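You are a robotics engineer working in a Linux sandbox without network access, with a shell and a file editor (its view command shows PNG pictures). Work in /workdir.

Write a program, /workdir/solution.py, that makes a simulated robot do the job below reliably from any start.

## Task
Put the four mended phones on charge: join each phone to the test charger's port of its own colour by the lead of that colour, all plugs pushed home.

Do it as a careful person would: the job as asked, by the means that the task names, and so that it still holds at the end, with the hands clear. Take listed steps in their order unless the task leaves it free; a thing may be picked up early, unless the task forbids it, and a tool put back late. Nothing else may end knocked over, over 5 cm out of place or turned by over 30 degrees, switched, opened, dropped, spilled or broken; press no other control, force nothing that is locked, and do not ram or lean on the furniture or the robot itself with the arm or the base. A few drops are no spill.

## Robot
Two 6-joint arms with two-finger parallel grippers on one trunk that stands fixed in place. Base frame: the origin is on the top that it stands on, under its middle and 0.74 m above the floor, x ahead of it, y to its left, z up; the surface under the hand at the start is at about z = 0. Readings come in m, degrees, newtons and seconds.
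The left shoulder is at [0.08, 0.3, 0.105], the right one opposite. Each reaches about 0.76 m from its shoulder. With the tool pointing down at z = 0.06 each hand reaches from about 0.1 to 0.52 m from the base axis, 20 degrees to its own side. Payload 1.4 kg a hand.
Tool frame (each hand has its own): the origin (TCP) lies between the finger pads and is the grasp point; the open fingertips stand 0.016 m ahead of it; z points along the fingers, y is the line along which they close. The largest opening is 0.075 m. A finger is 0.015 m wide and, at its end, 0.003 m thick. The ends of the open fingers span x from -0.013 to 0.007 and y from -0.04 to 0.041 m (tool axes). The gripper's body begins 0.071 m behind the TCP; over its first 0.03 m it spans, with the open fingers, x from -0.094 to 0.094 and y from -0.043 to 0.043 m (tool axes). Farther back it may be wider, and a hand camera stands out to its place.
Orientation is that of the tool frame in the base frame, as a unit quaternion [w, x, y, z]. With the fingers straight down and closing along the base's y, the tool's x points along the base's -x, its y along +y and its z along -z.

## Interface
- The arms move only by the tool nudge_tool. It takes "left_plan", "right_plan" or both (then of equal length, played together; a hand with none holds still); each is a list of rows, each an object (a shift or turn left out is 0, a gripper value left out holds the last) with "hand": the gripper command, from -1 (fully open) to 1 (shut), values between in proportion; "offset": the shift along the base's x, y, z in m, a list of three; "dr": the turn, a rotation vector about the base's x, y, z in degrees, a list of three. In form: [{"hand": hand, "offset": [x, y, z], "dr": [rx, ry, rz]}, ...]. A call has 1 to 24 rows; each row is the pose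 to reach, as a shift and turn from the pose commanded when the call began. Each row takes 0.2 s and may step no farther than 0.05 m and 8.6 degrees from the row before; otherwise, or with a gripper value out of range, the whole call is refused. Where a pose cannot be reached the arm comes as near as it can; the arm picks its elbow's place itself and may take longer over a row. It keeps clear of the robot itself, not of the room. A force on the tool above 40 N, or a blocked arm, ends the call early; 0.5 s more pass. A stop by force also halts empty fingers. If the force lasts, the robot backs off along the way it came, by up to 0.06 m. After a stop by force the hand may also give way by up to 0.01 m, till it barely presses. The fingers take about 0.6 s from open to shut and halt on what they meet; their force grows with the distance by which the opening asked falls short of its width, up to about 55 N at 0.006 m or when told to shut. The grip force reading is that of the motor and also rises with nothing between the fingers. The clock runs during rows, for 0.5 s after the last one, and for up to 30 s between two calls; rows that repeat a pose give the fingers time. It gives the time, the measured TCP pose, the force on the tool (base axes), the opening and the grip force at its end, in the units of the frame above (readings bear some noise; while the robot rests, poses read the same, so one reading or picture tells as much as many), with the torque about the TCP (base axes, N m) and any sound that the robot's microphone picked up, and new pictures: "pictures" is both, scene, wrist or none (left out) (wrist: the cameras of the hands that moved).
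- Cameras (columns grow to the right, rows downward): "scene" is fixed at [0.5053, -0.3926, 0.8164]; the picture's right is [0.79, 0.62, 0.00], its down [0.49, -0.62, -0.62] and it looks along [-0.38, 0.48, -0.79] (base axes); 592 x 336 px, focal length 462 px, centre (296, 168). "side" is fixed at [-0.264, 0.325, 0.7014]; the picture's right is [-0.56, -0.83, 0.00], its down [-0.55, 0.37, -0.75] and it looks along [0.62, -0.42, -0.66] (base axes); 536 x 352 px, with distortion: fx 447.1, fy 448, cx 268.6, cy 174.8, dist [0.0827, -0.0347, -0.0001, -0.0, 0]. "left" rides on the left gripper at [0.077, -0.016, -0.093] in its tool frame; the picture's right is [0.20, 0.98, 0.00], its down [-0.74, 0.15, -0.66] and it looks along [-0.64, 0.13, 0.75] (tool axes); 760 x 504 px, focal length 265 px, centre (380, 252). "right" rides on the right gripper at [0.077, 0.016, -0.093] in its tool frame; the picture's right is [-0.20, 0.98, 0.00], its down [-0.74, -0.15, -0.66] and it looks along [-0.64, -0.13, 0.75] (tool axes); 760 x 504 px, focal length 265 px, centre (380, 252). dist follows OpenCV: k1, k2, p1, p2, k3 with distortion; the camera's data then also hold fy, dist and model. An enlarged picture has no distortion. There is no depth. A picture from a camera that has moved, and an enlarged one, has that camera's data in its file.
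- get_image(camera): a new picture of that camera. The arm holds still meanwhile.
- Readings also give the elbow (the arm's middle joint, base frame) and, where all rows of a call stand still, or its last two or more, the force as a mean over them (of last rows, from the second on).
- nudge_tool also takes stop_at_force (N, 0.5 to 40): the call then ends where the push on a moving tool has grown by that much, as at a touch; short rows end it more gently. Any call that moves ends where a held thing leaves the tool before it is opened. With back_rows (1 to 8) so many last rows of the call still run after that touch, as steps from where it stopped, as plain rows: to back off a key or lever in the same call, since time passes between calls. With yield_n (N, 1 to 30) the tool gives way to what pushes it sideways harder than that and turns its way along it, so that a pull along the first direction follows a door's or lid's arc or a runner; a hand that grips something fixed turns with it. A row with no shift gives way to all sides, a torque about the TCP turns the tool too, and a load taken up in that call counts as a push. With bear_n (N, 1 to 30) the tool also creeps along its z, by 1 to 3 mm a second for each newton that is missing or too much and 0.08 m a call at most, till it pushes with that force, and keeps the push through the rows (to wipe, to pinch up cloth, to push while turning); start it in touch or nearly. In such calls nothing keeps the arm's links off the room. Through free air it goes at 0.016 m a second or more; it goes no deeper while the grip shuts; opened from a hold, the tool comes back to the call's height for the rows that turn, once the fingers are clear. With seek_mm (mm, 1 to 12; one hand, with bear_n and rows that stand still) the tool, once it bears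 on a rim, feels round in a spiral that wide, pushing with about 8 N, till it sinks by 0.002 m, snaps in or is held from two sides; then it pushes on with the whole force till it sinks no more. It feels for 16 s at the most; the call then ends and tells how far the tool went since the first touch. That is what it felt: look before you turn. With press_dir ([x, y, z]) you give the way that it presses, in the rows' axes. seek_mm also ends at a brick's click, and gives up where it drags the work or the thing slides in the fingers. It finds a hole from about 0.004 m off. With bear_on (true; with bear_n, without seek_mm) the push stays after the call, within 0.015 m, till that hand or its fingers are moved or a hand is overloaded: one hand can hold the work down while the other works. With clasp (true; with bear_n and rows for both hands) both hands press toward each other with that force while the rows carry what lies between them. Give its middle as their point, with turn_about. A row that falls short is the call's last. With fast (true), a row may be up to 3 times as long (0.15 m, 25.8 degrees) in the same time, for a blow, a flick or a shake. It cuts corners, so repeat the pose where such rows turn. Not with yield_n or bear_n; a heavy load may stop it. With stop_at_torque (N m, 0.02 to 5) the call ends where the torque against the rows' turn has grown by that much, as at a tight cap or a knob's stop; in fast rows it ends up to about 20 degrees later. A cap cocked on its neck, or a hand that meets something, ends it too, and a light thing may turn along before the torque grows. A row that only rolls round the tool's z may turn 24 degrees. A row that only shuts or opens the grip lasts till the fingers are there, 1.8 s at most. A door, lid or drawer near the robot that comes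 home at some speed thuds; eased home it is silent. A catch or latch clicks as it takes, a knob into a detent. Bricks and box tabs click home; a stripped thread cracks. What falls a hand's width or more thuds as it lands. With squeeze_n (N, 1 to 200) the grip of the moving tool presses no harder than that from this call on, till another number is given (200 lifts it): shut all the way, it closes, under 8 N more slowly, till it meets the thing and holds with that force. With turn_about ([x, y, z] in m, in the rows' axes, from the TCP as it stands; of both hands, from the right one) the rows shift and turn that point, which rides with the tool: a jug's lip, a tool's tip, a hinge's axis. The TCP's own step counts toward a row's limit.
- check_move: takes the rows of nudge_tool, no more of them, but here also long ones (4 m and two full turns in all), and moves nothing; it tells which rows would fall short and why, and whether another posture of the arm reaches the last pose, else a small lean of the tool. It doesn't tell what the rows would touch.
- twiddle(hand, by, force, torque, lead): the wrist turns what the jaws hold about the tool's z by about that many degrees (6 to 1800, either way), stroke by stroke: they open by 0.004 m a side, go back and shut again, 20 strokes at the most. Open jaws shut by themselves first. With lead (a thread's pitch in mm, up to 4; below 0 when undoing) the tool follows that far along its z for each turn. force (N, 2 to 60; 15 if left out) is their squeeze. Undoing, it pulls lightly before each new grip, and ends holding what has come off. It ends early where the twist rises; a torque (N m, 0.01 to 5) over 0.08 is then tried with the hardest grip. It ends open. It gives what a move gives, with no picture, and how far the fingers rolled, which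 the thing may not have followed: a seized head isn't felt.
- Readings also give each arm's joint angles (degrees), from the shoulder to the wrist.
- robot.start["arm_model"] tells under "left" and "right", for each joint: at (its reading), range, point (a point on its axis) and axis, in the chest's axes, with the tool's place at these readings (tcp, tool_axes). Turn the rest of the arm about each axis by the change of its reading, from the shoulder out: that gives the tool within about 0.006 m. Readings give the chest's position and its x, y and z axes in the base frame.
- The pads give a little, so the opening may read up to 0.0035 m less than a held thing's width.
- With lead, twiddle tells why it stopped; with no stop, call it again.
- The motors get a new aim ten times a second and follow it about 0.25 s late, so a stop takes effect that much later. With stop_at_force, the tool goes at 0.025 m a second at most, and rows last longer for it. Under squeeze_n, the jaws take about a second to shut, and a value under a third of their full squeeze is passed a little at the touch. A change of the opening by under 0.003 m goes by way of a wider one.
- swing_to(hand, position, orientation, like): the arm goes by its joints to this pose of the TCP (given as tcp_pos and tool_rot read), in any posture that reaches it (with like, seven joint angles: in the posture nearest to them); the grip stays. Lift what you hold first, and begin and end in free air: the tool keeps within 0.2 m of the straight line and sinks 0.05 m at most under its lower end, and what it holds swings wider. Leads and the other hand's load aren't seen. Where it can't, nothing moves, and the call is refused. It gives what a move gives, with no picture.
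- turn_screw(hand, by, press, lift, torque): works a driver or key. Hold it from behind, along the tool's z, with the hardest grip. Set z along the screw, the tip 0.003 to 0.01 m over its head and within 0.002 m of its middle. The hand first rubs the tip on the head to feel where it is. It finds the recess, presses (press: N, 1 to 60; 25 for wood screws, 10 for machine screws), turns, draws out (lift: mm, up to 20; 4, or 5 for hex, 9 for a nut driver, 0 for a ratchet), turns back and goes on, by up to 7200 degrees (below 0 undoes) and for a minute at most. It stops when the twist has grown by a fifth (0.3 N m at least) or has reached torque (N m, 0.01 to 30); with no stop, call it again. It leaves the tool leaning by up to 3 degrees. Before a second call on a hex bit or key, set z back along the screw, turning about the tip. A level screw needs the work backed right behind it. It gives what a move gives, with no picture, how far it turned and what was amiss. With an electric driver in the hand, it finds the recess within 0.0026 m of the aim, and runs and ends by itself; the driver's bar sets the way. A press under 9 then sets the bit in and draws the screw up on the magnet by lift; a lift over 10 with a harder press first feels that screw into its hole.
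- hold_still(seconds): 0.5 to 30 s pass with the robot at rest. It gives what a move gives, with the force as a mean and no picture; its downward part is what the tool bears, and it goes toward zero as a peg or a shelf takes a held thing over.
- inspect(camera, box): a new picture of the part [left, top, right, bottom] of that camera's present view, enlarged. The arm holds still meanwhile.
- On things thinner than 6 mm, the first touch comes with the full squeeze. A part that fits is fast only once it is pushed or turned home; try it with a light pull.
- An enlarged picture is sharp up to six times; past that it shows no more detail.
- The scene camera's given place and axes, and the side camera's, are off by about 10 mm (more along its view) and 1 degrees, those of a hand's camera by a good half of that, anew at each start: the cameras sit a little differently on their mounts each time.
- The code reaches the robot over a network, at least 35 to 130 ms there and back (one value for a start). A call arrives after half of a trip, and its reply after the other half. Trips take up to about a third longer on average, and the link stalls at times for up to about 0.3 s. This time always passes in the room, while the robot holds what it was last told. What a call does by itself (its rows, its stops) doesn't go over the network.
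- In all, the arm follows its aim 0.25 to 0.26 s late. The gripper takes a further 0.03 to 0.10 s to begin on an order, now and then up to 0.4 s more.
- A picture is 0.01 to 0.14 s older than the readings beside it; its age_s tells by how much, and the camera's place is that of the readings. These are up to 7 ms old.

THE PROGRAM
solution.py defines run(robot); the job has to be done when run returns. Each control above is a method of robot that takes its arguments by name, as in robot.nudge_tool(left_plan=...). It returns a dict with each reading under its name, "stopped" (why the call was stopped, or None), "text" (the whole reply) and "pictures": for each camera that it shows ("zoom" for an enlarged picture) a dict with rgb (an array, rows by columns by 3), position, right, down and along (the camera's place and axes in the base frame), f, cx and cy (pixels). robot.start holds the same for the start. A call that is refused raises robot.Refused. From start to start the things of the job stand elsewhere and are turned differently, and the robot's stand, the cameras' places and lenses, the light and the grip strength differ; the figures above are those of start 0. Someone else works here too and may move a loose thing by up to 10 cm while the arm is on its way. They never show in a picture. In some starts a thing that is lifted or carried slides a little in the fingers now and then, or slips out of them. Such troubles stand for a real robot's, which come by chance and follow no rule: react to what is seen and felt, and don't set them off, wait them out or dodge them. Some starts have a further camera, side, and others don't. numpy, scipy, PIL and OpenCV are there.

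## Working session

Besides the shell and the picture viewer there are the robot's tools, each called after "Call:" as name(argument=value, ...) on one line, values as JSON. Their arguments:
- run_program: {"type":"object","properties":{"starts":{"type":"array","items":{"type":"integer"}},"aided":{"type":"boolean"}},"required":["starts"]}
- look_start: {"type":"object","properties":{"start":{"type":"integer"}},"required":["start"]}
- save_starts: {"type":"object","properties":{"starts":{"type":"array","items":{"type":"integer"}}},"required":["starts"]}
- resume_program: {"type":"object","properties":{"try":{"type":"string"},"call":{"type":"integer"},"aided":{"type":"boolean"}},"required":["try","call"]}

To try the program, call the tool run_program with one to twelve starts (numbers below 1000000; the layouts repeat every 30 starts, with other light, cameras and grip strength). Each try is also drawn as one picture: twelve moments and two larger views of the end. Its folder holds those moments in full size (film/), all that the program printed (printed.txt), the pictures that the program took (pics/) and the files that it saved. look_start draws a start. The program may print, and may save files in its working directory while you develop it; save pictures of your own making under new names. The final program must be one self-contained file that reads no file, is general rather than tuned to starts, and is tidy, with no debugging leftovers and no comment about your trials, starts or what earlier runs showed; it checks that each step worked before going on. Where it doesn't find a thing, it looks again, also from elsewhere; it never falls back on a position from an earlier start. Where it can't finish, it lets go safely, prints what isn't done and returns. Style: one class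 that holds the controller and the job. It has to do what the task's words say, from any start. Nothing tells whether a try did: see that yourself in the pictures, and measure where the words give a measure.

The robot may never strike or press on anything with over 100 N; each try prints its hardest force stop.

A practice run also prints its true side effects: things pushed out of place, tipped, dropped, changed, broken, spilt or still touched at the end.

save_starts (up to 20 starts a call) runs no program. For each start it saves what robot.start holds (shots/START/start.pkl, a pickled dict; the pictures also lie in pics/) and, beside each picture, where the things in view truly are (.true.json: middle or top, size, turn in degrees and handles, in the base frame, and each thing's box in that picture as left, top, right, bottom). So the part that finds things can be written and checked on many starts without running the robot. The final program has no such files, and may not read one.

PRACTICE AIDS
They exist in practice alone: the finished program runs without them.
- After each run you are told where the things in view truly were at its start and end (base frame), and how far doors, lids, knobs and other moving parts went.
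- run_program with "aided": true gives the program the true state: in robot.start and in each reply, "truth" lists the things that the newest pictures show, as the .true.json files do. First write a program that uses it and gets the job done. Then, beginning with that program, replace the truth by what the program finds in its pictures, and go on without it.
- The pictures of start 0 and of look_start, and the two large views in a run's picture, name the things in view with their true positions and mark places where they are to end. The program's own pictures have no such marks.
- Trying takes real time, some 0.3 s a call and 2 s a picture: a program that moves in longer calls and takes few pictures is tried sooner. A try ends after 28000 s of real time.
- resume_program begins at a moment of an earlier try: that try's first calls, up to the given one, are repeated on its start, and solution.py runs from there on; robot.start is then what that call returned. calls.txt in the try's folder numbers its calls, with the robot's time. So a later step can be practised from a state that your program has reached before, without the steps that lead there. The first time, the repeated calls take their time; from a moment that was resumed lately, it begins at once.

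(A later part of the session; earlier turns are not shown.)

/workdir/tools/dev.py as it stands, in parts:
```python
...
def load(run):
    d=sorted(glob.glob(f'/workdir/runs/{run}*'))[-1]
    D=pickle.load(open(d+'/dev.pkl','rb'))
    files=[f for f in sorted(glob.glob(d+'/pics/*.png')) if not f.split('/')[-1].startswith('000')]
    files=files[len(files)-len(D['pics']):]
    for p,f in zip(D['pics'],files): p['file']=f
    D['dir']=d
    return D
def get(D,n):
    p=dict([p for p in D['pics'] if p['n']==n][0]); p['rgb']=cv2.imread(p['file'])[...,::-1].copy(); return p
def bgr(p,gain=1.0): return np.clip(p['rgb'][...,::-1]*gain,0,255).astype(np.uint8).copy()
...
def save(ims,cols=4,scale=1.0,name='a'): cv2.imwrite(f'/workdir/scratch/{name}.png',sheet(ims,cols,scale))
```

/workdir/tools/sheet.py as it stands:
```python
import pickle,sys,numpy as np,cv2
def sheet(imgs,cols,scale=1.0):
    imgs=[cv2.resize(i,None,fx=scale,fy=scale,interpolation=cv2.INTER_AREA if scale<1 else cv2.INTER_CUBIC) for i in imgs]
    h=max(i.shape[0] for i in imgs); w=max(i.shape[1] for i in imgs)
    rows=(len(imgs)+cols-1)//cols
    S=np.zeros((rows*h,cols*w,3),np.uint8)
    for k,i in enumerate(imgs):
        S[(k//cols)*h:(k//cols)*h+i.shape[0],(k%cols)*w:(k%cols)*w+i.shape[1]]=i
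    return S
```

```bash
cd /workdir; cat src/c_arm.py
```

```text
def find_fingertips(pic, dark):
    """Pixels of the two finger ends in a close picture of the open hand, or None."""
    mask = cv2.morphologyEx(dark.astype(np.uint8), cv2.MORPH_OPEN, np.ones((3, 3), np.uint8))
    count, labels, stats, _ = cv2.connectedComponentsWithStats(mask)
    rooted = [k for k in range(1, count) if stats[k, 1] + stats[k, 3] == mask.shape[0] and stats[k, 4] > 1500]
    rows, columns = np.nonzero(np.isin(labels, rooted))
    tips = []
    for half in (columns < mask.shape[1] / 2, columns >= mask.shape[1] / 2):
        if not half.any() or rows[half].min() < 5:
            return None
        top = rows[half].min()
        end = half & (rows < top + 0.007 * pic["f"])
        if np.ptp(columns[end]) > 0.04 * pic["f"]:
            return None
        tips.append([columns[end].mean(), top + 0.001 * pic["f"]])
    return np.array(tips)


class Trouble(Exception):
    """A step did not work."""


class PhoneCharging:
    """The controller of both arms, and the job."""

    def __init__(self, robot):
        self.robot = robot
        self.reading = robot.start
        self.arms = {hand: self.new_arm(hand) for hand in HANDS}
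        self.ports = {}
        self.sightings = []
        self.plugs = {}
        self.done = set()
        self.failures = {}
        self.held = None
        self.row = level([0.42, 0, PORT_HEIGHT], 0)

    def note(self, *words):
        pass

    # ------------------------------------------------------------ the arms

    def new_arm(self, hand):
        start = self.robot.start
        model = start["arm_model"][hand]
        chest = frame(start["chest position"], np.array(start["chest axes"]).T)
        chain = {"home": np.radians(model["at"])[JOINTS],
                 "axes": unit(np.array(model["axis"])[JOINTS] @ chest[:3, :3].T),
                 "points": apply(chest, np.array(model["point"])[JOINTS]),
                 "tool": chest @ frame(model["tcp"], square_up(np.array(model["tool_axes"]).T))}
        pic = start["pictures"][hand]
        mount = inv(chain["tool"]) @ self.read_camera(pic)
        lens = {"f": pic["f"], "cx": pic["cx"], "cy": pic["cy"], "size": np.array(pic["rgb"].shape[1::-1])}
        return {"chain": chain, "range": np.radians(model["range"])[JOINTS], "side": 1 if hand == "left" else -1,
                "q": chain["home"].copy(), "aim": chain["home"].copy(), "edges": np.array([-DEADBAND, DEADBAND]),
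                "parked": True, "lens": lens, "read_mount": mount, "mount": mount.copy(), "error": np.zeros(9)}

    @staticmethod
    def read_camera(pic):
        return frame(pic["position"], square_up(np.array([pic["right"], pic["down"], pic["along"]]).T))

    def take(self, reply):
        """Keep a reply's readings; the joint angles are sharpened by the finer reading of the tool."""
        self.reading = reply
        for hand, arm in self.arms.items():
            coarse = np.radians(reply[hand + "_joint angles"])[JOINTS]
            pose, jac = forward(arm["chain"], coarse, True)
            turn = rotvec(quaternion_matrix(reply[hand + "_tool_rot"]) @ pose[:3, :3].T)
            error = np.r_[np.array(reply[hand + "_tcp_pos"]) - pose[:3, 3], turn]
            weight = np.array([14.0] * 3 + [1.0] * 3)
            system = np.vstack([jac * weight[:, None], np.eye(6)])
            arm["q"] = coarse + np.linalg.lstsq(system, np.r_[error * weight, np.zeros(6)], rcond=None)[0]
        return reply

    def tool(self, hand, q=None, error=None):
        """Best estimate of the tool's true pose."""
        arm = self.arms[hand]
        q, error = arm["q"] if q is None else q, arm["error"] if error is None else error
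        return forward(arm["chain"], q + error[:6]) @ frame(error[6:])

    def solve(self, hand, pose, near=None, margin=2.5):
        """Joint readings at which the tool truly has this pose, or None."""
        arm = self.arms[hand]
        near = arm["q"] if near is None else near
        q = inverse(arm["chain"], pose @ frame(-arm["error"][6:]), near + arm["error"][:6])
        if q is None:
            return None
        q = q - arm["error"][:6]
        low, high = (arm["range"] + np.radians([margin, -margin])).T
        return q if (q > low).all() and (q < high).all() else None

    def send(self, hand, aims, **options):
        """Command joint aims, one to a row."""
        arm = self.arms[hand]
        grip = options.pop("grip", None)
        steps, last = [], arm["aim"]
        for aim in aims:
            distance, angle = gap(forward(arm["chain"], aim), forward(arm["chain"], last))
            count = int(max(1, np.ceil(distance / 0.045), np.ceil(angle / 7.5)))
            steps += [last + (aim - last) * (k + 1) / count for k in range(count)]
            last = aim
        for first in range(0, len(steps), 24):
            origin, rows = forward(arm["chain"], arm["aim"]), []
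            for aim in steps[first:first + 24]:
                pose = forward(arm["chain"], aim)
                rows.append({"offset": (pose[:3, 3] - origin[:3, 3]).tolist(),
                             "dr": np.degrees(rotvec(pose[:3, :3] @ origin[:3, :3].T)).tolist()})
                if grip is not None:
                    rows[-1]["hand"] = float(grip)
            reply = self.take(self.robot.nudge_tool(**{hand + "_plan": rows}, **options))
            arm["aim"] = aim
            if reply["stopped"] or "out of reach" in reply["text"]:
                self.note("SEND", reply["stopped"], reply["text"])
                arm["aim"] = arm["q"].copy()
                raise Trouble(f"the {hand} arm did not get through its move")
        return reply

    def follow(self, hand, path, learn=True, **options):
        """Lead the joints along a path. Each aim runs ahead of its joint by that joint's friction."""
        arm = self.arms[hand]
        middle, half = arm["edges"].mean(0), (arm["edges"][1] - arm["edges"][0]) / 2
        start, lead = arm["q"], arm["aim"] - arm["q"]
        marks = [start] + list(path)
        aims, way = [], np.zeros(6)
        for k in range(len(path)):
            ahead = marks[min(k + 3, len(path))] - marks[k]
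            way = np.clip(way + ahead / np.radians(0.06), -1, 1) if k == 0 or len(path) - k > 2 else way
            if k == 0:
                aims += [start + lead + (middle + half * way - lead) * share for share in (0.5, 0.85)]
            aims.append(path[k] + middle + half * way)
        reply = self.send(hand, aims + [aims[-1]], **options)
        if learn:
            miss = np.clip(path[-1] - arm["q"], -0.01, 0.01) * (np.abs(way) == 1)
            arm["edges"] += miss * np.array([np.where(way < 0, 0.5, 0.15), np.where(way > 0, 0.5, 0.15)])
        return reply

    def plan(self, hand, poses, step=0.03, turn=6.0, least=1):
        """Joint path along straight lines through true tool poses, or None."""
        path, last, q = [], self.tool(hand), self.arms[hand]["q"]
        for pose in poses:
            distance, angle = gap(last, pose)
            count = int(max(least, np.ceil(distance / step - 1e-6), np.ceil(angle / turn - 1e-3)))
            for k in range(count):
                q = self.solve(hand, between(last, pose, (k + 1) / count), q, margin=1.5)
                if q is None:
                    return None
                path.append(q)
            last = pose
        return path

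    def go(self, hand, *poses, step=0.03, turn=6.0, least=1, **options):
        path = self.plan(hand, poses, step, turn, least)
        if path is None:
            raise Trouble(f"the {hand} arm cannot reach")
        return self.follow(hand, path, **options)

    def travel(self, hand, pose, **options):
        """Take a hand to a pose by way of a height that clears the bench; the other hand makes room first."""
        other = HANDS[hand == "left"]
        if not self.arms[other]["parked"]:
            self.park(other)
        self.arms[hand]["parked"] = False
        height = CARRY_HEIGHT + 0.02
        return self.go(hand, raised(self.tool(hand), height), raised(pose, height), pose, **options)

    def open_to(self, hand, width):
        arm = self.arms[hand]
        return self.send(hand, [arm["aim"]] * 3, grip=1 - 2 * width / FULL_OPENING)

    # ------------------------------------------------------------ the cameras

    def look(self, hand, point=None, zoom=1.0):
        """A picture from a hand's camera; with a point (camera frame), an enlarged one around it."""
        arm = self.arms[hand]
        if point is None:
            pic = dict(self.robot.get_image(camera=hand)["pictures"][hand])
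        else:
            size = arm["lens"]["size"]
            corner = np.clip(project(arm["lens"], point) - size / zoom / 2, 0, size - size / zoom)
            box = [int(round(value)) for value in np.r_[corner, corner + size / zoom]]
            pic = dict(self.robot.inspect(camera=hand, box=box)["pictures"]["zoom"])
        q = inverse(arm["chain"], self.read_camera(pic) @ inv(arm["read_mount"]), arm["q"])
        pic.update(hand=hand, q=arm["q"] if q is None else q)
        pic["pose"] = self.camera(hand, pic["q"])
        return pic

    def camera(self, hand, q=None, error=None):
        return self.tool(hand, q, error) @ self.arms[hand]["mount"]

    def look_at(self, hand, place, zoom):
        return self.look(hand, apply(inv(self.camera(hand)), place), zoom)

    def find_own_fingers(self, hand):
        """Tie the camera to the fingers by where it sees their open ends; the fingers are dark in every view."""
        arm = self.arms[hand]
        pic = self.look(hand, apply(inv(arm["read_mount"]), TIP), 3.0)
        arm["dark"] = arm.get("dark", True) & finger_mask(pic)
        tips = find_fingertips(pic, arm["dark"])
        if tips is None:
            return False
        sight = rays(pic, tips) @ arm["mount"][:3, :3].T
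        span = np.array([0, self.reading[hand + "_grip_width"] + 2 * TIP_INSET, 0])
        ends = sight * np.linalg.lstsq(np.c_[-sight[0], sight[1]], span, rcond=None)[0][:, None]
        place = TIP - ends.mean(0)
        self.note("fingers", hand, (place - arm["read_mount"][:3, 3]) * 1e3, (ends[1] - ends[0]) * 1e3)
        if np.linalg.norm(ends[1] - ends[0] - span) > 0.003 or np.linalg.norm(place - arm["read_mount"][:3, 3]) > 0.018:
            return False
        arm["mount"][:3, 3] = place
        return True

    def spot_ports(self, pic):
        """Measure every empty port that a picture shows."""
        upright = pic["pose"][:3, :3].T @ self.row[:3, :3]
        for colour, pixel, area in find_slots(pic):
            sight = rays(pic, pixel)[0]
            facing = abs(sight @ upright[:, 0])
            depths = {kind: pic["f"] * np.sqrt(np.prod(SLOT[kind] + RIM) * facing / sight[2] ** 3 / area)
                      for kind in KINDS}
            flanks = apply(frame(sight * depths["wide"], upright), [[0, y, 0] for y in (-0.018, 0.018)])
            same = sample(colour_map(pic, colour), project(pic, flanks)) > 0.5
            kind = "narrow" if same.all() else "wide"
            guess = frame(sight * depths[kind], upright)
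            if same[0] != same[1] or abs((pic["pose"] @ guess)[2, 3] - PORT_HEIGHT) > 0.04:
                continue
            fit = fit_port(pic, colour, kind, guess, 0.02, turn=5.0)
            if fit and fit["share"] > 0.7:
                self.sightings.append((pic["hand"], pic["q"], (colour, kind), fit["pose"]))
                self.ports.setdefault((colour, kind), pic["pose"] @ fit["pose"])

    def calibrate(self):
        """Fit the places of the ports and the errors of both arms to all sightings of ports."""
        names = sorted(self.ports)

        def unpack(x):
            row = level([x[18], 0, PORT_HEIGHT], x[19])
            return row, {name: row @ frame(x[20 + 3 * k:23 + 3 * k]) for k, name in enumerate(names)}

        def misfit(x):
            ports, cameras, out = unpack(x)[1], {}, []
            for hand, q, name, seen in self.sightings:
                key = hand, q.tobytes()
                if key not in cameras:
                    cameras[key] = inv(self.camera(hand, q, x[:9] if hand == "left" else x[9:18]))
                expected = cameras[key] @ ports[name]
                off, sight = seen[:3, 3] - expected[:3, 3], unit(seen[:3, 3])
                out += [(off - 0.6 * (off @ sight) * sight) / 0.0012,
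                        rotvec(seen[:3, :3] @ expected[:3, :3].T) / np.radians(1.5)]
            out = np.concatenate(out)
            return np.r_[np.sign(out) * 2 * np.sqrt(np.log1p(out ** 2 / 4)), x / spread]

        spread = np.r_[([0.035] * 6 + [0.003] * 3) * 2, 10, 1, [0.001, 10, 0.001] * len(names)]
        ahead = np.median([port[0, 3] for port in self.ports.values()])
        guess = np.r_[self.arms["left"]["error"], self.arms["right"]["error"], ahead, heading(self.row),
                      np.ravel([[0, self.ports[name][1, 3], 0] for name in names])]
        x = least_squares(misfit, guess, x_scale=np.minimum(spread, 0.03), method="lm", max_nfev=1500).x
        self.arms["left"]["error"], self.arms["right"]["error"] = x[:9], x[9:18]
        self.row, self.ports = unpack(x)
        self.note("calib", len(self.sightings), np.degrees(x[:6]), x[6:9] * 1e3, np.degrees(x[9:15]), x[15:18] * 1e3,
                  "\n row", x[18], np.degrees(x[19]), {n: (p[:3, 3] * 1e3).round(1).tolist() for n, p in self.ports.items()},
                  "\n rms", np.sqrt((misfit(x)[:-len(x)].reshape(-1, 6) ** 2).mean(0)))

    def park(self, hand):
        side = self.arms[hand]["side"]
        self.travel(hand, frame([0.37, 0.30 * side, 0.13], hand_axes(0, 10)))
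        self.arms[hand]["parked"] = True

    def survey(self):
        """Find the eight ports, and learn each arm's errors from them."""
        for hand in HANDS:
            side = self.arms[hand]["side"]
            tied = False
            for x, y, z, yaw, tilt in ((0.26, 0.19, 0.08, 0, 0), (0.36, 0.16, 0.11, 0, 25),
                                       (0.35, 0.0, 0.10, 20, 30), (0.34, 0.2, 0.09, -30, 25)):
                self.travel(hand, frame([x, y * side, z], hand_axes(np.radians(yaw * side), tilt)))
                tied = tied or self.find_own_fingers(hand)
                if tilt:
                    for turn in (-22, 22):
                        camera = self.camera(hand)[:3, 3]
                        ahead = self.row[0, 3] - camera[0]
                        across = camera[1] + ahead * np.tan(np.radians(yaw * side + turn))
                        self.spot_ports(self.look_at(hand, [self.row[0, 3], across, PORT_HEIGHT], 3.0))
                    if self.ports:
                        self.row[0, 3] = np.median([port[0, 3] for port in self.ports.values()])
        self.calibrate()
```

```bash
cd /workdir; cat src/d_job.py; cat src/z_dev.py; cat scratch/e5.py; cat tools/dev.py; cat tools/show.py
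```

```text
    # ------------------------------------------------------------ finding the plugs

    def middle(self):
        """Pose of the middle of the row of ports."""
        return frame(np.mean([port[:3, 3] for port in self.ports.values()], 0), self.row[:3, :3])

    def fixtures(self, pic):
        """Mask of the charger, the phones and the plugs that sit in them."""
        mask = np.zeros(pic["rgb"].shape[:2], np.uint8)
        for name, port in self.ports.items():
            boxes = [([0.075, 0, 0.002], [0.080, 0.042, 0.014]) if name[1] == "narrow"
                     else ([0.04, 0, 0.003], [0.044, 0.022, 0.020])]
            if name in self.done:
                boxes.append(([-0.014, 0, 0], [0.018, 0.013, 0.007]))
            for centre, half in boxes:
                corners = apply(inv(pic["pose"]) @ port, centre + CORNERS * half)
                if (corners[:, 2] > 0.01).all():
                    cv2.fillConvexPoly(mask, cv2.convexHull(project(pic, corners).astype(np.int32)), 1)
        return mask > 0

    def spot_plugs(self, pic):
        """Note the loose plugs that a picture shows."""
        camera, hidden = inv(pic["pose"]), self.fixtures(pic)
        turns = [camera[:3, :3] @ rot([0, 0, yaw]) for yaw in np.radians(np.arange(0, 360, 9))]
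        found = {}
        for colour in COLOURS:
            kinds = [kind for kind in KINDS if (colour, kind) not in self.done]
            matches = [match_plug(pic, colour, apply(camera, place), turns, kinds, hidden=hidden)
                       for place in (thick_patches(pic, colour, hidden) if kinds else [])]
            taken = []
            for score, kind, pose in sorted(matches, key=lambda match: -match[0]):
                if score > 0.62 and (colour, kind) not in found and all(gap(pose, p)[0] > 0.018 for p in taken):
                    taken.append(pose)
                    found[colour, kind] = {"pose": pic["pose"] @ pose, "score": score,
                                           "crowding": crowding(pic, colour, kind, pose)}
        for name, plug in found.items():
            self.note("   sees", name, round(plug["score"], 2), round(plug["crowding"], 2), fmt(plug["pose"]))
            known = self.plugs.get(name)
            if not known or not known["fresh"] or known["score"] < plug["score"]:
                self.plugs[name] = dict(plug, fresh=True)
        return found

    def overlook(self, hand, x, y):
        """Look down on the table round a place."""
        side = self.arms[hand]["side"]
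        for tilt, height in ((0, 0.10), (0, 0.085), (10, 0.10), (20, 0.10)):
            pose = frame([np.clip(x, 0.21, self.row[0, 3] - 0.04), side * np.clip(side * y, 0.0, 0.30), height],
                         hand_axes(0, tilt))
            if self.can_reach(hand, pose):
                self.travel(hand, pose, grip=-1)
                return self.spot_plugs(self.look(hand))
        return {}

    def can_reach(self, hand, *poses):
        arm = self.arms[hand]
        return all(self.solve(hand, pose, self.seed(hand, pose), margin=4.0) is not None for pose in poses)

    def seed(self, hand, pose):
        """Rough joint angles for a pose, to start the search from."""
        arm = self.arms[hand]
        offset = pose[:3, 3] - arm["chain"]["points"][0]
        bearing = np.arctan2(offset[1], offset[0])
        yaw = np.arctan2(-pose[0, 1], pose[1, 1])
        return np.array([-arm["side"] * bearing, 0.3, 1.7, 0.9, np.pi / 2, arm["side"] * (yaw - bearing)])

    def search(self, name):
        """Look for a plug where it should be, then all over the table."""
        middle = self.middle()[1, 3]
        places = [(x, middle + y) for y in (0.16, 0.0, -0.17, 0.28, -0.26) for x in (0.34, 0.23)]
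        if name in self.plugs:
            x, y = self.plugs[name]["pose"][:2, 3]
            places.sort(key=lambda place: np.hypot(place[0] - x, place[1] - y))
            places.insert(0, (x, y))
        for x, y in places:
            active = [hand for hand in HANDS if not self.arms[hand]["parked"] and self.arms[hand]["side"] * y > -0.08]
            if name in self.overlook(active[0] if active else HANDS[int(y < 0)], x, y):
                return self.plugs[name]["pose"]
        raise Trouble(f"the {name[1]} {name[0]} plug is nowhere to be seen")

    # ------------------------------------------------------------ handling a plug

    def measure_plug(self, hand, name, plug, zoom, slack):
        """A close look at a plug that lies near this pose: its pose, and how crowded it is."""
        colour, kind = name
        pic = self.look_at(hand, plug[:3, 3], zoom)
        guess = inv(pic["pose"]) @ plug
        turns = [guess[:3, :3] @ rot([0, 0, yaw]) for yaw in np.radians(np.arange(-24, 25, 4))]
        score, seen, pose = match_plug(pic, colour, guess[:3, 3], turns, KINDS, slack)
        fit = fit_plug(pic, colour, kind, pose, np.array([0.005, 0.005, 0.005, 6, 6, 8]), hidden=finger_mask(pic))
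        self.note("  close", seen, round(score, 2), fit and (round(fit["share"], 2), fmt(pic["pose"] @ fit["pose"]),
                  round(crowding(pic, colour, kind, fit["pose"]), 2)))
        if score < 0.6 or not fit or fit["share"] < 0.35:
            raise Trouble("the plug is not where it was")
        return pic["pose"] @ fit["pose"], crowding(pic, colour, kind, fit["pose"])

    def pick(self, hand, name, plug):
        """Grip a plug across its body and lift it."""
        arm, kind = self.arms[hand], name[1]
        width, grip = BODY[kind][1], grip_pose(kind)
        opening = 1 - 2 * (width + 0.013) / FULL_OPENING
        self.travel(hand, frame([0, 0, 0.03]) @ plug @ grip, grip=opening)
        plug = unrolled(self.measure_plug(hand, name, plug, 3.5, 0.018)[0])
        for _ in range(3):
            self.go(hand, frame([0, 0, 0.012]) @ plug @ grip, frame([0, 0, -0.0015]) @ plug @ grip,
                    step=0.004, learn=False)
            plug = unrolled(self.measure_plug(hand, name, plug, 4.5, 0.008)[0])
            off = apply(inv(plug) @ self.tool(hand), TIP) - apply(grip, TIP)
            self.note("  down", off * 1e3, fmt(inv(plug @ grip) @ self.tool(hand)))
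            if abs(off[0]) < 0.003 and abs(off[1]) < 0.0035 and off[2] < 0.0025:
                break
        else:
            raise Trouble("the fingers do not get round the plug")
        held = inv(self.tool(hand)) @ plug
        held = frame(held[:3, 3] * [1, 0, 1], rot([0, np.arctan2(held[0, 2], held[0, 0]), 0]))
        self.held = {"hand": hand, "name": name, "pose": held}
        for other in self.plugs.values():
            other["fresh"] = False
        self.send(hand, [arm["aim"]] * 3, grip=1)
        self.check_grip()
        self.go(hand, frame([-0.004, 0, 0.02]) @ self.tool(hand), step=0.008, learn=False)

    def check_grip(self):
        width = self.reading[self.held["hand"] + "_grip_width"]
        self.note("  width", width)
        if not -0.0032 < width - BODY[self.held["name"][1]][1] < 0.0008:
            raise Trouble("the plug is not in the fingers as it should be")

    def nose(self):
        """Pose of the tip of the held plug."""
        return self.tool(self.held["hand"]) @ self.held["pose"] @ nose_of(self.held["name"][1])

    def tool_for(self, pose, offset=(0, 0, 0)):
        """The tool's pose that puts the held plug's tip at an offset from a pose."""
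        return pose @ frame(offset) @ inv(self.held["pose"] @ nose_of(self.held["name"][1]))

    def track_held(self, pic):
        """Measure where the plug sits in the fingers; gives its pose in the camera's frame."""
        mount = self.arms[pic["hand"]]["mount"]
        guess = inv(mount) @ self.held["pose"]
        fit = fit_plug(pic, *self.held["name"], guess, np.array([0.002, 0.0001, 0.002, 0.1, 5, 0.1]), ends_only=True)
        self.note("  held", fit and (round(fit["share"], 2), fmt(inv(guess) @ fit["pose"])))
        if not fit:
            raise Trouble("the plug has slipped in the fingers")
        self.held["pose"] = mount @ fit["pose"]
        return fit["pose"]

    def carry(self, pose):
        """Take the held plug over the other leads; pose is the tool's."""
        hand, height = self.held["hand"], CARRY_HEIGHT + 0.014
        self.go(hand, raised(self.tool(hand), height), raised(pose, height), pose, step=0.018, turn=4.0)
        self.check_grip()

    def let_go(self):
        """Open the fingers a little and draw them up."""
        hand, (_, kind) = self.held["hand"], self.held["name"]
        self.held = None
        self.open_to(hand, BODY[kind][1] + 0.010)
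        self.go(hand, frame([-0.006, 0, 0.022]) @ self.tool(hand), step=0.008, learn=False)

    def put_down(self, place):
        """Lay the held plug on the table at a pose."""
        name = self.held["name"]
        pose = place @ inv(self.held["pose"])
        self.carry(frame([0, 0, 0.015]) @ pose)
        self.go(self.held["hand"], pose, step=0.005, learn=False)
        self.let_go()
        self.plugs[name]["pose"] = place

    # ------------------------------------------------------------ plugging in

    def view_port(self):
        """With the plug beside its port, measure both; gives the port's pose."""
        hand, name = self.held["hand"], self.held["name"]
        arm, port = self.arms[hand], self.ports[name]
        aside = arm["side"] * (BODY[name[1]][1] / 2 + 0.020)
        for offset in ([-0.032, aside, 0.010], [-0.030, aside * 1.3, 0.022], [-0.030, -aside * 1.4, 0.020]):
            if not self.can_reach(hand, self.tool_for(port, offset)):
                continue
            self.carry(self.tool_for(port, offset))
            pic = self.look_at(hand, (apply(self.tool(hand), self.held["pose"][:3, 3]) + port[:3, 3]) / 2, 4.5)
            plug = self.track_held(pic)
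            found = match_port(pic, *name, inv(pic["pose"]) @ port, body_outline(pic, plug, name[1]), 0.009)
            fit = found and fit_port(pic, *name, found[0], 0.006, reach=0.001)
            self.note("  port", found and round(found[1] * 1e3), fit and (round(fit["share"], 2), fmt(inv(port) @ pic["pose"] @ fit["pose"])))
            if fit and fit["share"] > 0.65:
                return frame((pic["pose"] @ fit["pose"])[:3, 3], port[:3, :3])
        raise Trouble("the port cannot be seen")

    def sight(self, port):
        """Correct a port's place by what shows of it just ahead of the held plug."""
        hand, name = self.held["hand"], self.held["name"]
        pic = self.look_at(hand, apply(self.nose(), [-0.008, 0, 0]), 6)
        plug = inv(self.arms[hand]["mount"]) @ self.held["pose"]
        found = match_port(pic, *name, inv(pic["pose"]) @ port, body_outline(pic, plug, name[1]))
        if found:
            port = pic["pose"] @ found[0]
        self.note("  sight", found and round(found[1] * 1e3), fmt(inv(port) @ self.nose()))
        return port, bool(found)

    def line_up(self, port):
        """Bring the plug's tip just in front of its port; gives the port's corrected pose."""
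        hand = self.held["hand"]
        height = max(0.0, (inv(port) @ self.nose())[2, 3] - 0.002)
        self.go(hand, self.tool_for(port, [-0.018, 0, height]), self.tool_for(port, [-0.013, 0, 0]),
                self.tool_for(port, [-0.0055, 0, 0]), step=0.003)
        for attempt in range(7):
            port, seen = self.sight(port)
            x, y, z = (inv(port) @ self.nose())[:3, 3]
            if seen and x > -0.005 and np.hypot(y, z - 0.0003) < 0.0007 + 0.0001 * attempt:
                break
            way = [] if x < -0.003 else [self.tool_for(port, [-0.007, 0, 0])]
            self.go(hand, *way, self.tool_for(port, [max(min(x + 0.002, -0.002), -0.004), 0, 0.0003]),
                    step=0.0015, least=3)
        return port

    def press(self, port, across, depth, forces):
        """Lead the tip to a depth and then bear on it with rising force; the aims allow for the joints' give."""
        hand = self.held["hand"]
        arm = self.arms[hand]
        path = self.plan(hand, [self.tool_for(port, [depth, *across])], step=0.0012)
        if path is None:
            raise Trouble(f"the {hand} arm cannot reach")
        pose, jac = forward(arm["chain"], path[-1], True)
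        lever = pose[:3, :3] @ (self.held["pose"] @ nose_of(self.held["name"][1]))[:3, 3]
        give = jac.T @ np.r_[port[:3, 0], np.cross(lever, port[:3, 0])] / STIFFNESS
        way = np.clip(np.linalg.solve(jac, np.r_[port[:3, 0], 0, 0, 0]) / 0.2, -1, 1)
        lead = arm["edges"].mean(0) + way * (arm["edges"][1] - arm["edges"][0]) / 2
        aims = [q + lead + give * forces[0] for q in path] + [path[-1] + lead + give * force for force in forces[1:]]
        reply = self.send(hand, aims + [aims[-1]])
        self.note("  press", forces[-1], fmt(inv(port) @ self.nose()), [l for l in reply["text"].split("\n") if "heard" in l])
        return "snap" in reply["text"]

    def push_home(self, port):
        """Push the lined-up plug in. Tells whether it went home."""
        hand, shell = self.held["hand"], SHELL[self.held["name"][1]]
        arm = self.arms[hand]
        across = (inv(port) @ self.nose())[1:3, 3] / 2
        depth, force, home = 0.0, 0.0, False
        for goal in (9, 14, 19, 24):
            home = self.press(port, across, min(depth + 0.002, shell), np.linspace(force, goal, 6 if not force else 4))
            depth, force = (inv(port) @ self.nose())[0, 3], goal
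            if home or (goal > 9 and depth < 0.003):
                break
        rest = self.solve(hand, frame(-0.00012 * force * port[:3, 0]) @ self.tool(hand)) + arm["edges"].mean(0)
        self.send(hand, [arm["aim"] + (rest - arm["aim"]) * share for share in (0.3, 0.6, 0.85, 1)])
        self.note("  rest", fmt(inv(port) @ self.nose()))
        return home

    def insert(self):
        """Put the held plug into its port and let go of it."""
        hand, name = self.held["hand"], self.held["name"]
        port = self.view_port()
        for _ in range(3):
            port = self.line_up(port)
            if self.push_home(port):
                self.done.add(name)
                self.plugs.pop(name)
                self.let_go()
                return
            self.sight(port)
            self.go(hand, frame(-0.012 * port[:3, 0]) @ self.tool(hand), step=0.002, learn=False)
            self.check_grip()
        raise Trouble("the plug does not go in")

    def plug_in(self, name):
        """Fetch a plug with a hand that reaches its port, by way of the middle of the table if need be."""
        kind, grip = name[1], grip_pose(name[1])
        seat = self.ports[name] @ inv(nose_of(kind)) @ grip
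        for _ in range(3):
            plug = self.search(name)
            takers = [hand for hand in HANDS if self.can_reach(hand, plug @ grip, raised(plug @ grip, 0.08))]
            pluggers = [hand for hand in HANDS if self.can_reach(hand, frame([0.025, 0, 0]) @ seat)]
            both = sorted(set(takers) & set(pluggers), key=lambda h: -self.arms[h]["side"] * (plug + seat)[1, 3])
            self.note("PLUG", name, takers, pluggers)
            if both:
                self.pick(both[0], name, plug)
                return self.insert()
            if not takers or not pluggers:
                break
            self.pick(takers[0], name, plug)
            self.put_down(level([0.31, 0.05 * self.arms[takers[0]]["side"], BODY[kind][2] / 2], 0))
        raise Trouble("the plug is out of reach")


import pickle, time, traceback, copy, os
np.set_printoptions(precision=2, suppress=True, linewidth=170)
class Counter:
    def __init__(self, robot): self._r=robot; self.n=0; self.start=robot.start; self.Refused=robot.Refused; self.truth={}
    def __getattr__(self, name):
        f=getattr(self._r,name)
        def g(**k):
            self.n+=1
            r=f(**k)
            if r.get('truth'):
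                t=r['truth']; t=t['things'] if isinstance(t,dict) else t
                self.truth={x['name']:x for x in t}
            return r
        return g
class Dev(PhoneCharging):
    def __init__(self, robot, resume=None):
        robot=Counter(robot); self.pics=[]; self.marks={}
        if resume:
            n,st=pickle.load(open(f'/workdir/runs/{resume[0]}/dev.pkl','rb'))['marks'][resume[1]]
            self.__dict__.update(st); self.robot=robot; robot.n=n
        else: super().__init__(robot)
    def note(self, *w): print(f"[{self.reading['clock']:.0f}|{self.robot.n}]", *w)
    def look(self, *a, **k):
        pic = super().look(*a, **k)
        d={k: v for k, v in pic.items() if k!='rgb'}; d.update(mount=self.arms[pic['hand']]['mount'].copy(), clock=self.reading['clock'], n=self.robot.n, truth=self.robot.truth, width=self.reading[pic['hand']+'_grip_width'])
        self.pics.append(d)
        return pic
    def state(self):
        st={k: v for k, v in self.__dict__.items() if k not in ('robot', 'pics', 'marks')}
        st['reading']={k:v for k,v in st['reading'].items() if k!='pictures'}
        return copy.deepcopy(st)
    def mark(self, name):
        self.marks[name]=(self.robot.n,self.state()); print('MARK',name,self.robot.n)
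    def dump(self):
        pickle.dump(dict(pics=self.pics, state=self.state(), marks=self.marks), open('dev.pkl', 'wb'))
def fmt(T): return f"{T[:3,3]*1e3} {np.degrees(rotvec(T[:3,:3]))}"
RESUME=None
def run(robot):
    job = Dev(robot, RESUME)
    try: experiment(job)
    except Exception: traceback.print_exc(file=__import__('sys').stdout)
    job.dump()
def experiment(job):
    job.survey(); job.mark('survey')
    for h,x,y in (('right',0.23,-0.12),('right',0.33,-0.08),('left',0.33,0.14),('left',0.23,0.2)): job.overlook(h,x,y)
    for name in [('yellow','narrow'),('blue','narrow'),('red','narrow'),('green','narrow'),('red','wide'),('blue','wide'),('green','wide'),('yellow','wide')]:
        job.mark(' '.join(name))
        job.plug_in(name)
        job.robot.get_image(camera='scene')
    for h in HANDS: job.park(h)
import sys,pickle,time,json,glob; sys.path.insert(0,'/workdir/tools')
from sheet import *
exec(''.join(open(_f).read() for _f in sorted(glob.glob('/workdir/src/[a-y]_*.py'))))
np.set_printoptions(precision=2,suppress=True,linewidth=170)
def fmt(T): return f"{T[:3,3]*1e3} {np.degrees(rotvec(T[:3,:3]))}"
def load(run):
    d=sorted(glob.glob(f'/workdir/runs/{run}*'))[-1]
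    D=pickle.load(open(d+'/dev.pkl','rb'))
    files=[f for f in sorted(glob.glob(d+'/pics/*.png')) if not f.split('/')[-1].startswith('000')]
    files=files[len(files)-len(D['pics']):]
    for p,f in zip(D['pics'],files): p['file']=f
    D['dir']=d
    return D
def get(D,n):
    p=dict([p for p in D['pics'] if p['n']==n][0]); p['rgb']=cv2.imread(p['file'])[...,::-1].copy(); return p
def bgr(p,gain=1.0): return np.clip(p['rgb'][...,::-1]*gain,0,255).astype(np.uint8).copy()
def poly(img,pts,col=(255,255,255),closed=True): cv2.polylines(img,[(np.asarray(pts)*16).astype(np.int32)],closed,col,1,cv2.LINE_AA,4)
def dots(img,pts,col=(0,255,255)):
    for u in pts: cv2.circle(img,tuple((u*16).astype(int)),16,col,-1,cv2.LINE_AA,4)
def crop(img,u,h=120):
    u=np.asarray(u).astype(int); P=cv2.copyMakeBorder(img,h,h,h,h,0); return P[u[1]:u[1]+2*h,u[0]:u[0]+2*h]
def save(ims,cols=4,scale=1.0,name='a'): cv2.imwrite(f'/workdir/scratch/{name}.png',sheet(ims,cols,scale))
#!/usr/bin/env python3
"""show.py RUN out cols scale name..."""
import sys,glob; sys.path.insert(0,'/workdir/tools')
from sheet import *
run,out,cols,scale=sys.argv[1:5]
d=sorted(glob.glob(f'/workdir/runs/{run}*'))[-1]
ims=[]
for n in sys.argv[5:]:
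    for f in sorted(glob.glob(f'{d}/pics/{n}*.png')) or sorted(glob.glob(f'{d}/{n}*.png')) or sorted(glob.glob(f'{d}/{n}*.jpg')):
        im=cv2.imread(f); cv2.putText(im,f.split('/')[-1][:-4],(5,22),0,0.7,(255,255,255),2); ims.append(im)
cv2.imwrite(f'/workdir/scratch/{out}.png',sheet(ims,int(cols),float(scale)))
```

```bash
cd /workdir; ls runs/014_start0 runs/014_start0/pics runs/014_start0/film; cat runs/014_start0/printed.txt; cat runs/014_start0/calls.txt | cut -c1-200
```

```text
runs/014_start0:
calls.txt
dev.pkl
film
film.png
pics
printed.txt
solution.py

runs/014_start0/film:
00_0s.png
01_13s.png
02_20s.png
03_36s.png
04_50s.png
05_58s.png
06_70s.png
07_77s.png
08_92s.png
09_104s.png
10_110s.png
11_118s.png

runs/014_start0/pics:
000_left.json
000_left.png
000_right.json
000_right.png
000_scene.json
000_scene.png
000_side.json
000_side.png
002_zoom.json
002_zoom.png
005_zoom.json
005_zoom.png
006_zoom.json
006_zoom.png
008_zoom.json
008_zoom.png
009_zoom.json
009_zoom.png
012_zoom.json
012_zoom.png
013_zoom.json
013_zoom.png
017_zoom.json
017_zoom.png
019_zoom.json
019_zoom.png
020_zoom.json
020_zoom.png
021_zoom.json
021_zoom.png
024_zoom.json
024_zoom.png
025_zoom.json
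025_zoom.png
027_zoom.json
027_zoom.png
028_zoom.json
028_zoom.png
031_right.json
031_right.png
033_right.json
033_right.png
037_left.json
037_left.png
040_left.json
040_left.png
042_left.json
042_left.png
045_zoom.json
045_zoom.png
047_zoom.json
047_zoom.png
058_left.json
058_left.png
062_zoom.json
062_zoom.png
064_zoom.json
064_zoom.png
070_zoom.json
070_zoom.png
074_zoom.json
074_zoom.png
076_zoom.json
076_zoom.png
078_zoom.json
078_zoom.png
[3|2] fingers left [0.15 0.66 0.19] [ 0.02 78.5   0.01]
[20|14] fingers right [-19.82   5.3   33.15] [-9.55 76.91 -6.81]
[22|16] fingers right [5.86 0.12 9.73] [ 0.84 78.69  0.64]
[30|24] calib 32 [ 0.52  0.6  -1.29 -0.77 -0.25  2.71] [-3.24 -0.03  1.75] [ 1.5   0.27 -1.24 -1.46 -0.51  1.01] [-5.35 -3.57  3.48] 
 row 0.3936852046629883 -0.4293475360700875 {('blue', 'narrow'): [392.8, -67.5, 31.4], ('blue', 'wide'): [393.3, 3.3, 31.4], ('green', 'narrow'): [396.0, 266.3, 30.6], ('green', 'wide'): [394.1, 73.9, 31.2], ('red', 'narrow'): [395.0, 180.6, 30.9], ('red', 'wide'): [394.8, 109.7, 30.8], ('yellow', 'narrow'): [392.9, -150.2, 30.7], ('yellow', 'wide'): [393.9, 38.6, 31.2]} 
 rms [0.84 0.63 1.35 0.83 0.92 0.49]
MARK survey 24
[36|26]    sees ('green', 'wide') 0.83 0.0 [358.91 -67.12   4.1 ] [0. 0. 0.]
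[36|26]    sees ('green', 'narrow') 0.81 0.0 [ 355.45 -136.75    4.  ] [ 0. -0. -9.]
[36|26]    sees ('yellow', 'narrow') 0.89 0.0 [290.9  116.59   3.92] [  0.  -0. -36.]
[36|26]    sees ('yellow', 'wide') 0.88 0.0 [258.15  61.29   3.99] [  0.  -0. -27.]
[36|26]    sees ('blue', 'narrow') 0.85 0.0 [276.45 -26.31   4.11] [  0.  -0. -18.]
[40|28]    sees ('green', 'narrow') 0.9 0.0 [ 363.29 -134.49    4.22] [0. 0. 0.]
[40|28]    sees ('green', 'wide') 0.89 0.0 [366.88 -63.77   4.  ] [0. 0. 0.]
[40|28]    sees ('blue', 'narrow') 0.93 0.0 [257.76 -87.85   4.13] [  0.  -0. -18.]
[40|28]    sees ('blue', 'wide') 0.88 0.0 [280.63 -21.04   4.09] [  0.  -0. -18.]
[47|31]    sees ('red', 'wide') 0.93 0.0 [284.95 196.07   3.88] [  0.   0. -27.]
[47|31]    sees ('red', 'narrow') 0.92 0.0 [320.59 255.82   3.78] [  0.   0. -27.]
[47|31]    sees ('green', 'wide') 0.92 0.0 [364.32 -63.22   4.2 ] [0. 0. 0.]
[47|31]    sees ('yellow', 'narrow') 0.92 0.0 [295.36 128.57   4.34] [  0.   0. -27.]
[50|33]    sees ('red', 'wide') 0.92 0.0 [283.92 199.35   4.6 ] [  0.   0. -27.]
[50|33]    sees ('red', 'narrow') 0.92 0.0 [317.69 259.2    5.25] [  0.   0. -27.]
[50|33]    sees ('green', 'wide') 0.9 0.0 [362.11 -56.96   4.36] [ 0.  0. -9.]
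[50|33]    sees ('yellow', 'wide') 0.91 0.0 [258.56  71.39   4.23] [  0.   0. -27.]
[50|33]    sees ('blue', 'wide') 0.84 0.0 [276.44 -17.64   3.98] [  0.   0. -18.]
MARK yellow narrow 33
[54|35]    sees ('red', 'wide') 0.93 0.0 [284.8  195.81   4.05] [  0.   0. -27.]
[54|35]    sees ('red', 'narrow') 0.84 0.0 [318.68 256.31   4.24] [  0.   0. -27.]
[54|35]    sees ('green', 'wide') 0.91 0.0 [363.17 -62.96   4.3 ] [0. 0. 0.]
[54|35]    sees ('green', 'narrow') 0.91 0.0 [ 358.82 -132.9     4.51] [0. 0. 0.]
[54|35]    sees ('yellow', 'wide') 0.93 0.0 [259.11  67.34   4.31] [  0.   0. -27.]
[54|35]    sees ('yellow', 'narrow') 0.92 0.0 [295.18 128.47   4.56] [  0.   0. -27.]
[54|35]    sees ('blue', 'wide') 0.89 0.0 [276.69 -22.5    4.1 ] [  0.  -0. -18.]
[54|35] PLUG ('yellow', 'narrow') ['left'] ['right']
[58|37]   close narrow 0.93 (np.float64(0.78), '[298.28 126.14   4.01] [ -1.55  -0.77 -31.11]', np.float64(0.0))
[62|39]   close narrow 0.91 (np.float64(0.88), '[298.97 126.57   3.07] [ -1.32   0.35 -30.6 ]', np.float64(0.0))
[62|39]   down [-2.93 -0.49 -0.36] [ 2.99 -0.42 -0.96] [ 0.35 -0.58  0.52]
[64|40]   width 0.0111
[70|42]   width 0.0111
[77|47]    sees ('red', 'wide') 0.92 0.0 [285.66 197.46   2.95] [  0.   0. -27.]
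[77|47]    sees ('red', 'narrow') 0.69 0.0 [314.07 261.     3.31] [ -0.   0. 144.]
[77|47]    sees ('green', 'narrow') 0.93 0.0 [ 360.86 -132.81    4.54] [0. 0. 0.]
[77|47]    sees ('green', 'wide') 0.9 0.0 [365.44 -62.46   4.08] [0. 0. 0.]
[77|47]    sees ('yellow', 'wide') 0.94 0.0 [290.8   29.8    4.28] [-0.  0.  9.]
[77|47]    sees ('yellow', 'narrow') 0.93 0.0 [304.64  54.98   4.52] [ 0.  0. -9.]
[77|47]    sees ('blue', 'wide') 0.86 0.0 [277.83 -21.18   3.97] [  0.   0. -18.]
[77|47] PLUG ('yellow', 'narrow') ['left', 'right'] ['right']
[86|50]   close narrow 0.94 (np.float64(0.92), '[305.86  56.2    6.13] [ -0.63   0.34 -10.55]', np.float64(0.0))
[90|52]   close narrow 0.89 (np.float64(0.84), '[308.05  56.24   5.45] [ -0.47   1.02 -11.01]', np.float64(0.0))
[90|52]   down [-0.96 -0.56  1.67] [ 0.46 -0.63 -1.99] [-0.24 -0.92 -0.14]
[92|53]   width 0.0112
[98|55]   width 0.0112
[98|56]   held (np.float64(0.13), '[0.6  0.02 1.16] [ -0.01 -10.49   0.  ]')
[98|56]   port 31 (np.float64(1.0), '[ 9.78 -3.02 -6.77] [ 0.25  0.1  -0.15]')
[105|59]   sight 18 [-9.46 -1.94 -6.  ] [-0.31  0.81  0.06]
[108|61]   sight 21 [-5.11 -0.58 -1.07] [-0.32  0.15  0.07]
[110|63]   sight 22 [-3.44 -0.16  0.41] [-0.12  0.09  0.19]
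[113|64]   press 9.0 [ 2.05 -0.25 -0.49] [ 0.33 -0.05 -0.15] []
[114|65]   press 14.0 [ 3.46  0.52 -0.5 ] [ 0.42 -0.18 -0.14] []
[116|66]   press 19.0 [ 4.79  1.1  -0.56] [ 0.49 -0.32 -0.14] []
[118|67] SEND stopped in row 7 (right hand): the arm was blocked; the commanded pose is now the measured one clock: 118.3
left_tcp_pos: [0.3628, 0.3062, 0.1341]
left_tool_rot: [0.089, 0.017, 0.996, 0.004]
left_ft_force: [-0.8, 1.2, 0.4]
left_ft_torque: [-0.01, -0.03, 0.02]
left_grip_width: 0.0747
left_grip_force: 0.1
left_joint angles: [-0.7, 6.9, 0.0, 94.4, 68.6, 90.1, -2.7]
left_elbow: [0.1141, 0.3057, 0.3646]
right_tcp_pos: [0.3651, -0.1662, 0.0388]
right_tool_rot: [0.112, 0.003, 0.994, -0.017]
right_ft_force: [-0.4, -1.2, -1.0]
right_ft_torque: [-0.06, 0.01, 0.05]
right_grip_width: 0.0112
right_grip_force: 54.4
right_joint angles: [24.2, 14.7, 0.0, 106.9, 47.6, 97.1, 23.8]
right_elbow: [0.1405, -0.2627, 0.3604]
right joints allow a turn about the tool's z of: [90.0, -150.0]
chest position: [-0.0, -0.0, 0.1049]
chest axes: [[1.0, 0.0, 0.0], [0.0, 1.0, 0.0], [0.0, 0.0, 1.0]]
stops so far: 1
stopped in row 7 (right hand): the arm was blocked; the commanded pose is now the measured one
Traceback (most recent call last):
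  File "solution.py", line 1120, in run
    try: experiment(job)
         ~~~~~~~~~~^^^^^
  File "solution.py", line 1128, in experiment
    job.plug_in(name)
    ~~~~~~~~~~~^^^^^^
  File "solution.py", line 1073, in plug_in
    return self.insert()
           ~~~~~~~~~~~^^
  File "solution.py", line 1051, in insert
    if self.push_home(port):
       ~~~~~~~~~~~~~~^^^^^^
  File "solution.py", line 1036, in push_home
    home = self.press(port, across, min(depth + 0.002, shell), np.linspace(force, goal, 6 if not force else 4))
  File "solution.py", line 1025, in press
    reply = self.send(hand, aims + [aims[-1]])
  File "solution.py", line 625, in send
    raise Trouble(f"the {hand} arm did not get through its move")
<run_path>.Trouble: the right arm did not get through its move
1 2.8 s nudge_tool
2 2.9 s inspect
3 5.6 s nudge_tool
4 5.7 s inspect
5 6.0 s inspect
6 9.0 s nudge_tool
7 9.1 s inspect
8 9.4 s inspect
9 13.2 s nudge_tool
10 13.2 s inspect
11 13.7 s inspect
12 16.7 s nudge_tool
13 19.5 s nudge_tool
14 19.6 s inspect
15 22.3 s nudge_tool
16 22.4 s inspect
17 22.5 s inspect
18 22.8 s inspect
19 25.8 s nudge_tool
20 25.8 s inspect
21 26.2 s inspect
22 30.0 s nudge_tool
23 30.1 s inspect
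24 30.4 s inspect
25 36.1 s nudge_tool
26 36.2 s get_image
27 40.0 s nudge_tool
28 40.1 s get_image
29 44.3 s nudge_tool
30 47.1 s nudge_tool
31 47.2 s get_image
32 50.5 s nudge_tool
33 50.5 s get_image
34 53.9 s nudge_tool
35 54.0 s get_image
36 58.4 s nudge_tool
37 58.5 s inspect
38 62.1 s nudge_tool
39 62.1 s inspect
40 63.7 s nudge_tool
41 65.5 s nudge_tool
42 69.6 s nudge_tool
43 71.4 s nudge_tool
44 72.8 s nudge_tool
45 74.6 s nudge_tool
46 77.4 s nudge_tool
47 77.5 s get_image
48 82.1 s nudge_tool
49 86.5 s nudge_tool
50 86.6 s inspect
51 90.2 s nudge_tool
52 90.3 s inspect
53 91.9 s nudge_tool
54 93.7 s nudge_tool
55 98.5 s nudge_tool
56 98.6 s inspect
57 104.2 s nudge_tool
58 105.2 s nudge_tool
59 105.2 s inspect
60 107.7 s nudge_tool
61 107.8 s inspect
62 109.6 s nudge_tool
63 109.7 s inspect
64 112.6 s nudge_tool
65 114.4 s nudge_tool
66 116.2 s nudge_tool
67 118.3 s nudge_tool
```

View /workdir/start0/pics/000_scene.png

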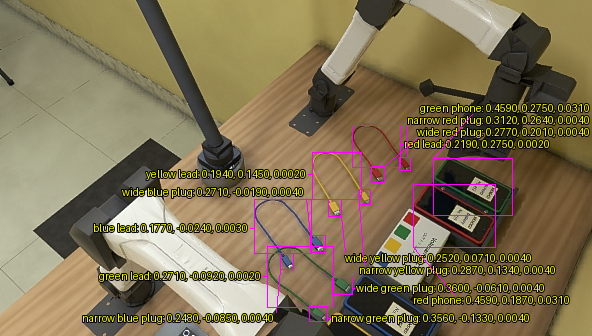

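```bash
cd /workdir; cat > scratch/t5.py <<'E'
exec(open('/workdir/tools/dev.py').read())
D=load('014')
ims=[]
for n in (50,52,56,59,61,63):
    p=get(D,n); ims.append(bgr(p)); print(n,p['file'],p['f'],p['cx'],p['cy'])
save(ims,3,0.75)
E
python3 scratch/t5.py
```

```text
50 /workdir/runs/014_start0/pics/062_zoom.png 928.1 458.8 483.0
52 /workdir/runs/014_start0/pics/064_zoom.png 1192.4 373.3 283.5
56 /workdir/runs/014_start0/pics/070_zoom.png 1192.4 251.8 270.0
59 /workdir/runs/014_start0/pics/074_zoom.png 1586.8 347.1 216.1
61 /workdir/runs/014_start0/pics/076_zoom.png 1586.8 347.1 216.1
63 /workdir/runs/014_start0/pics/078_zoom.png 1586.8 347.1 216.1
```

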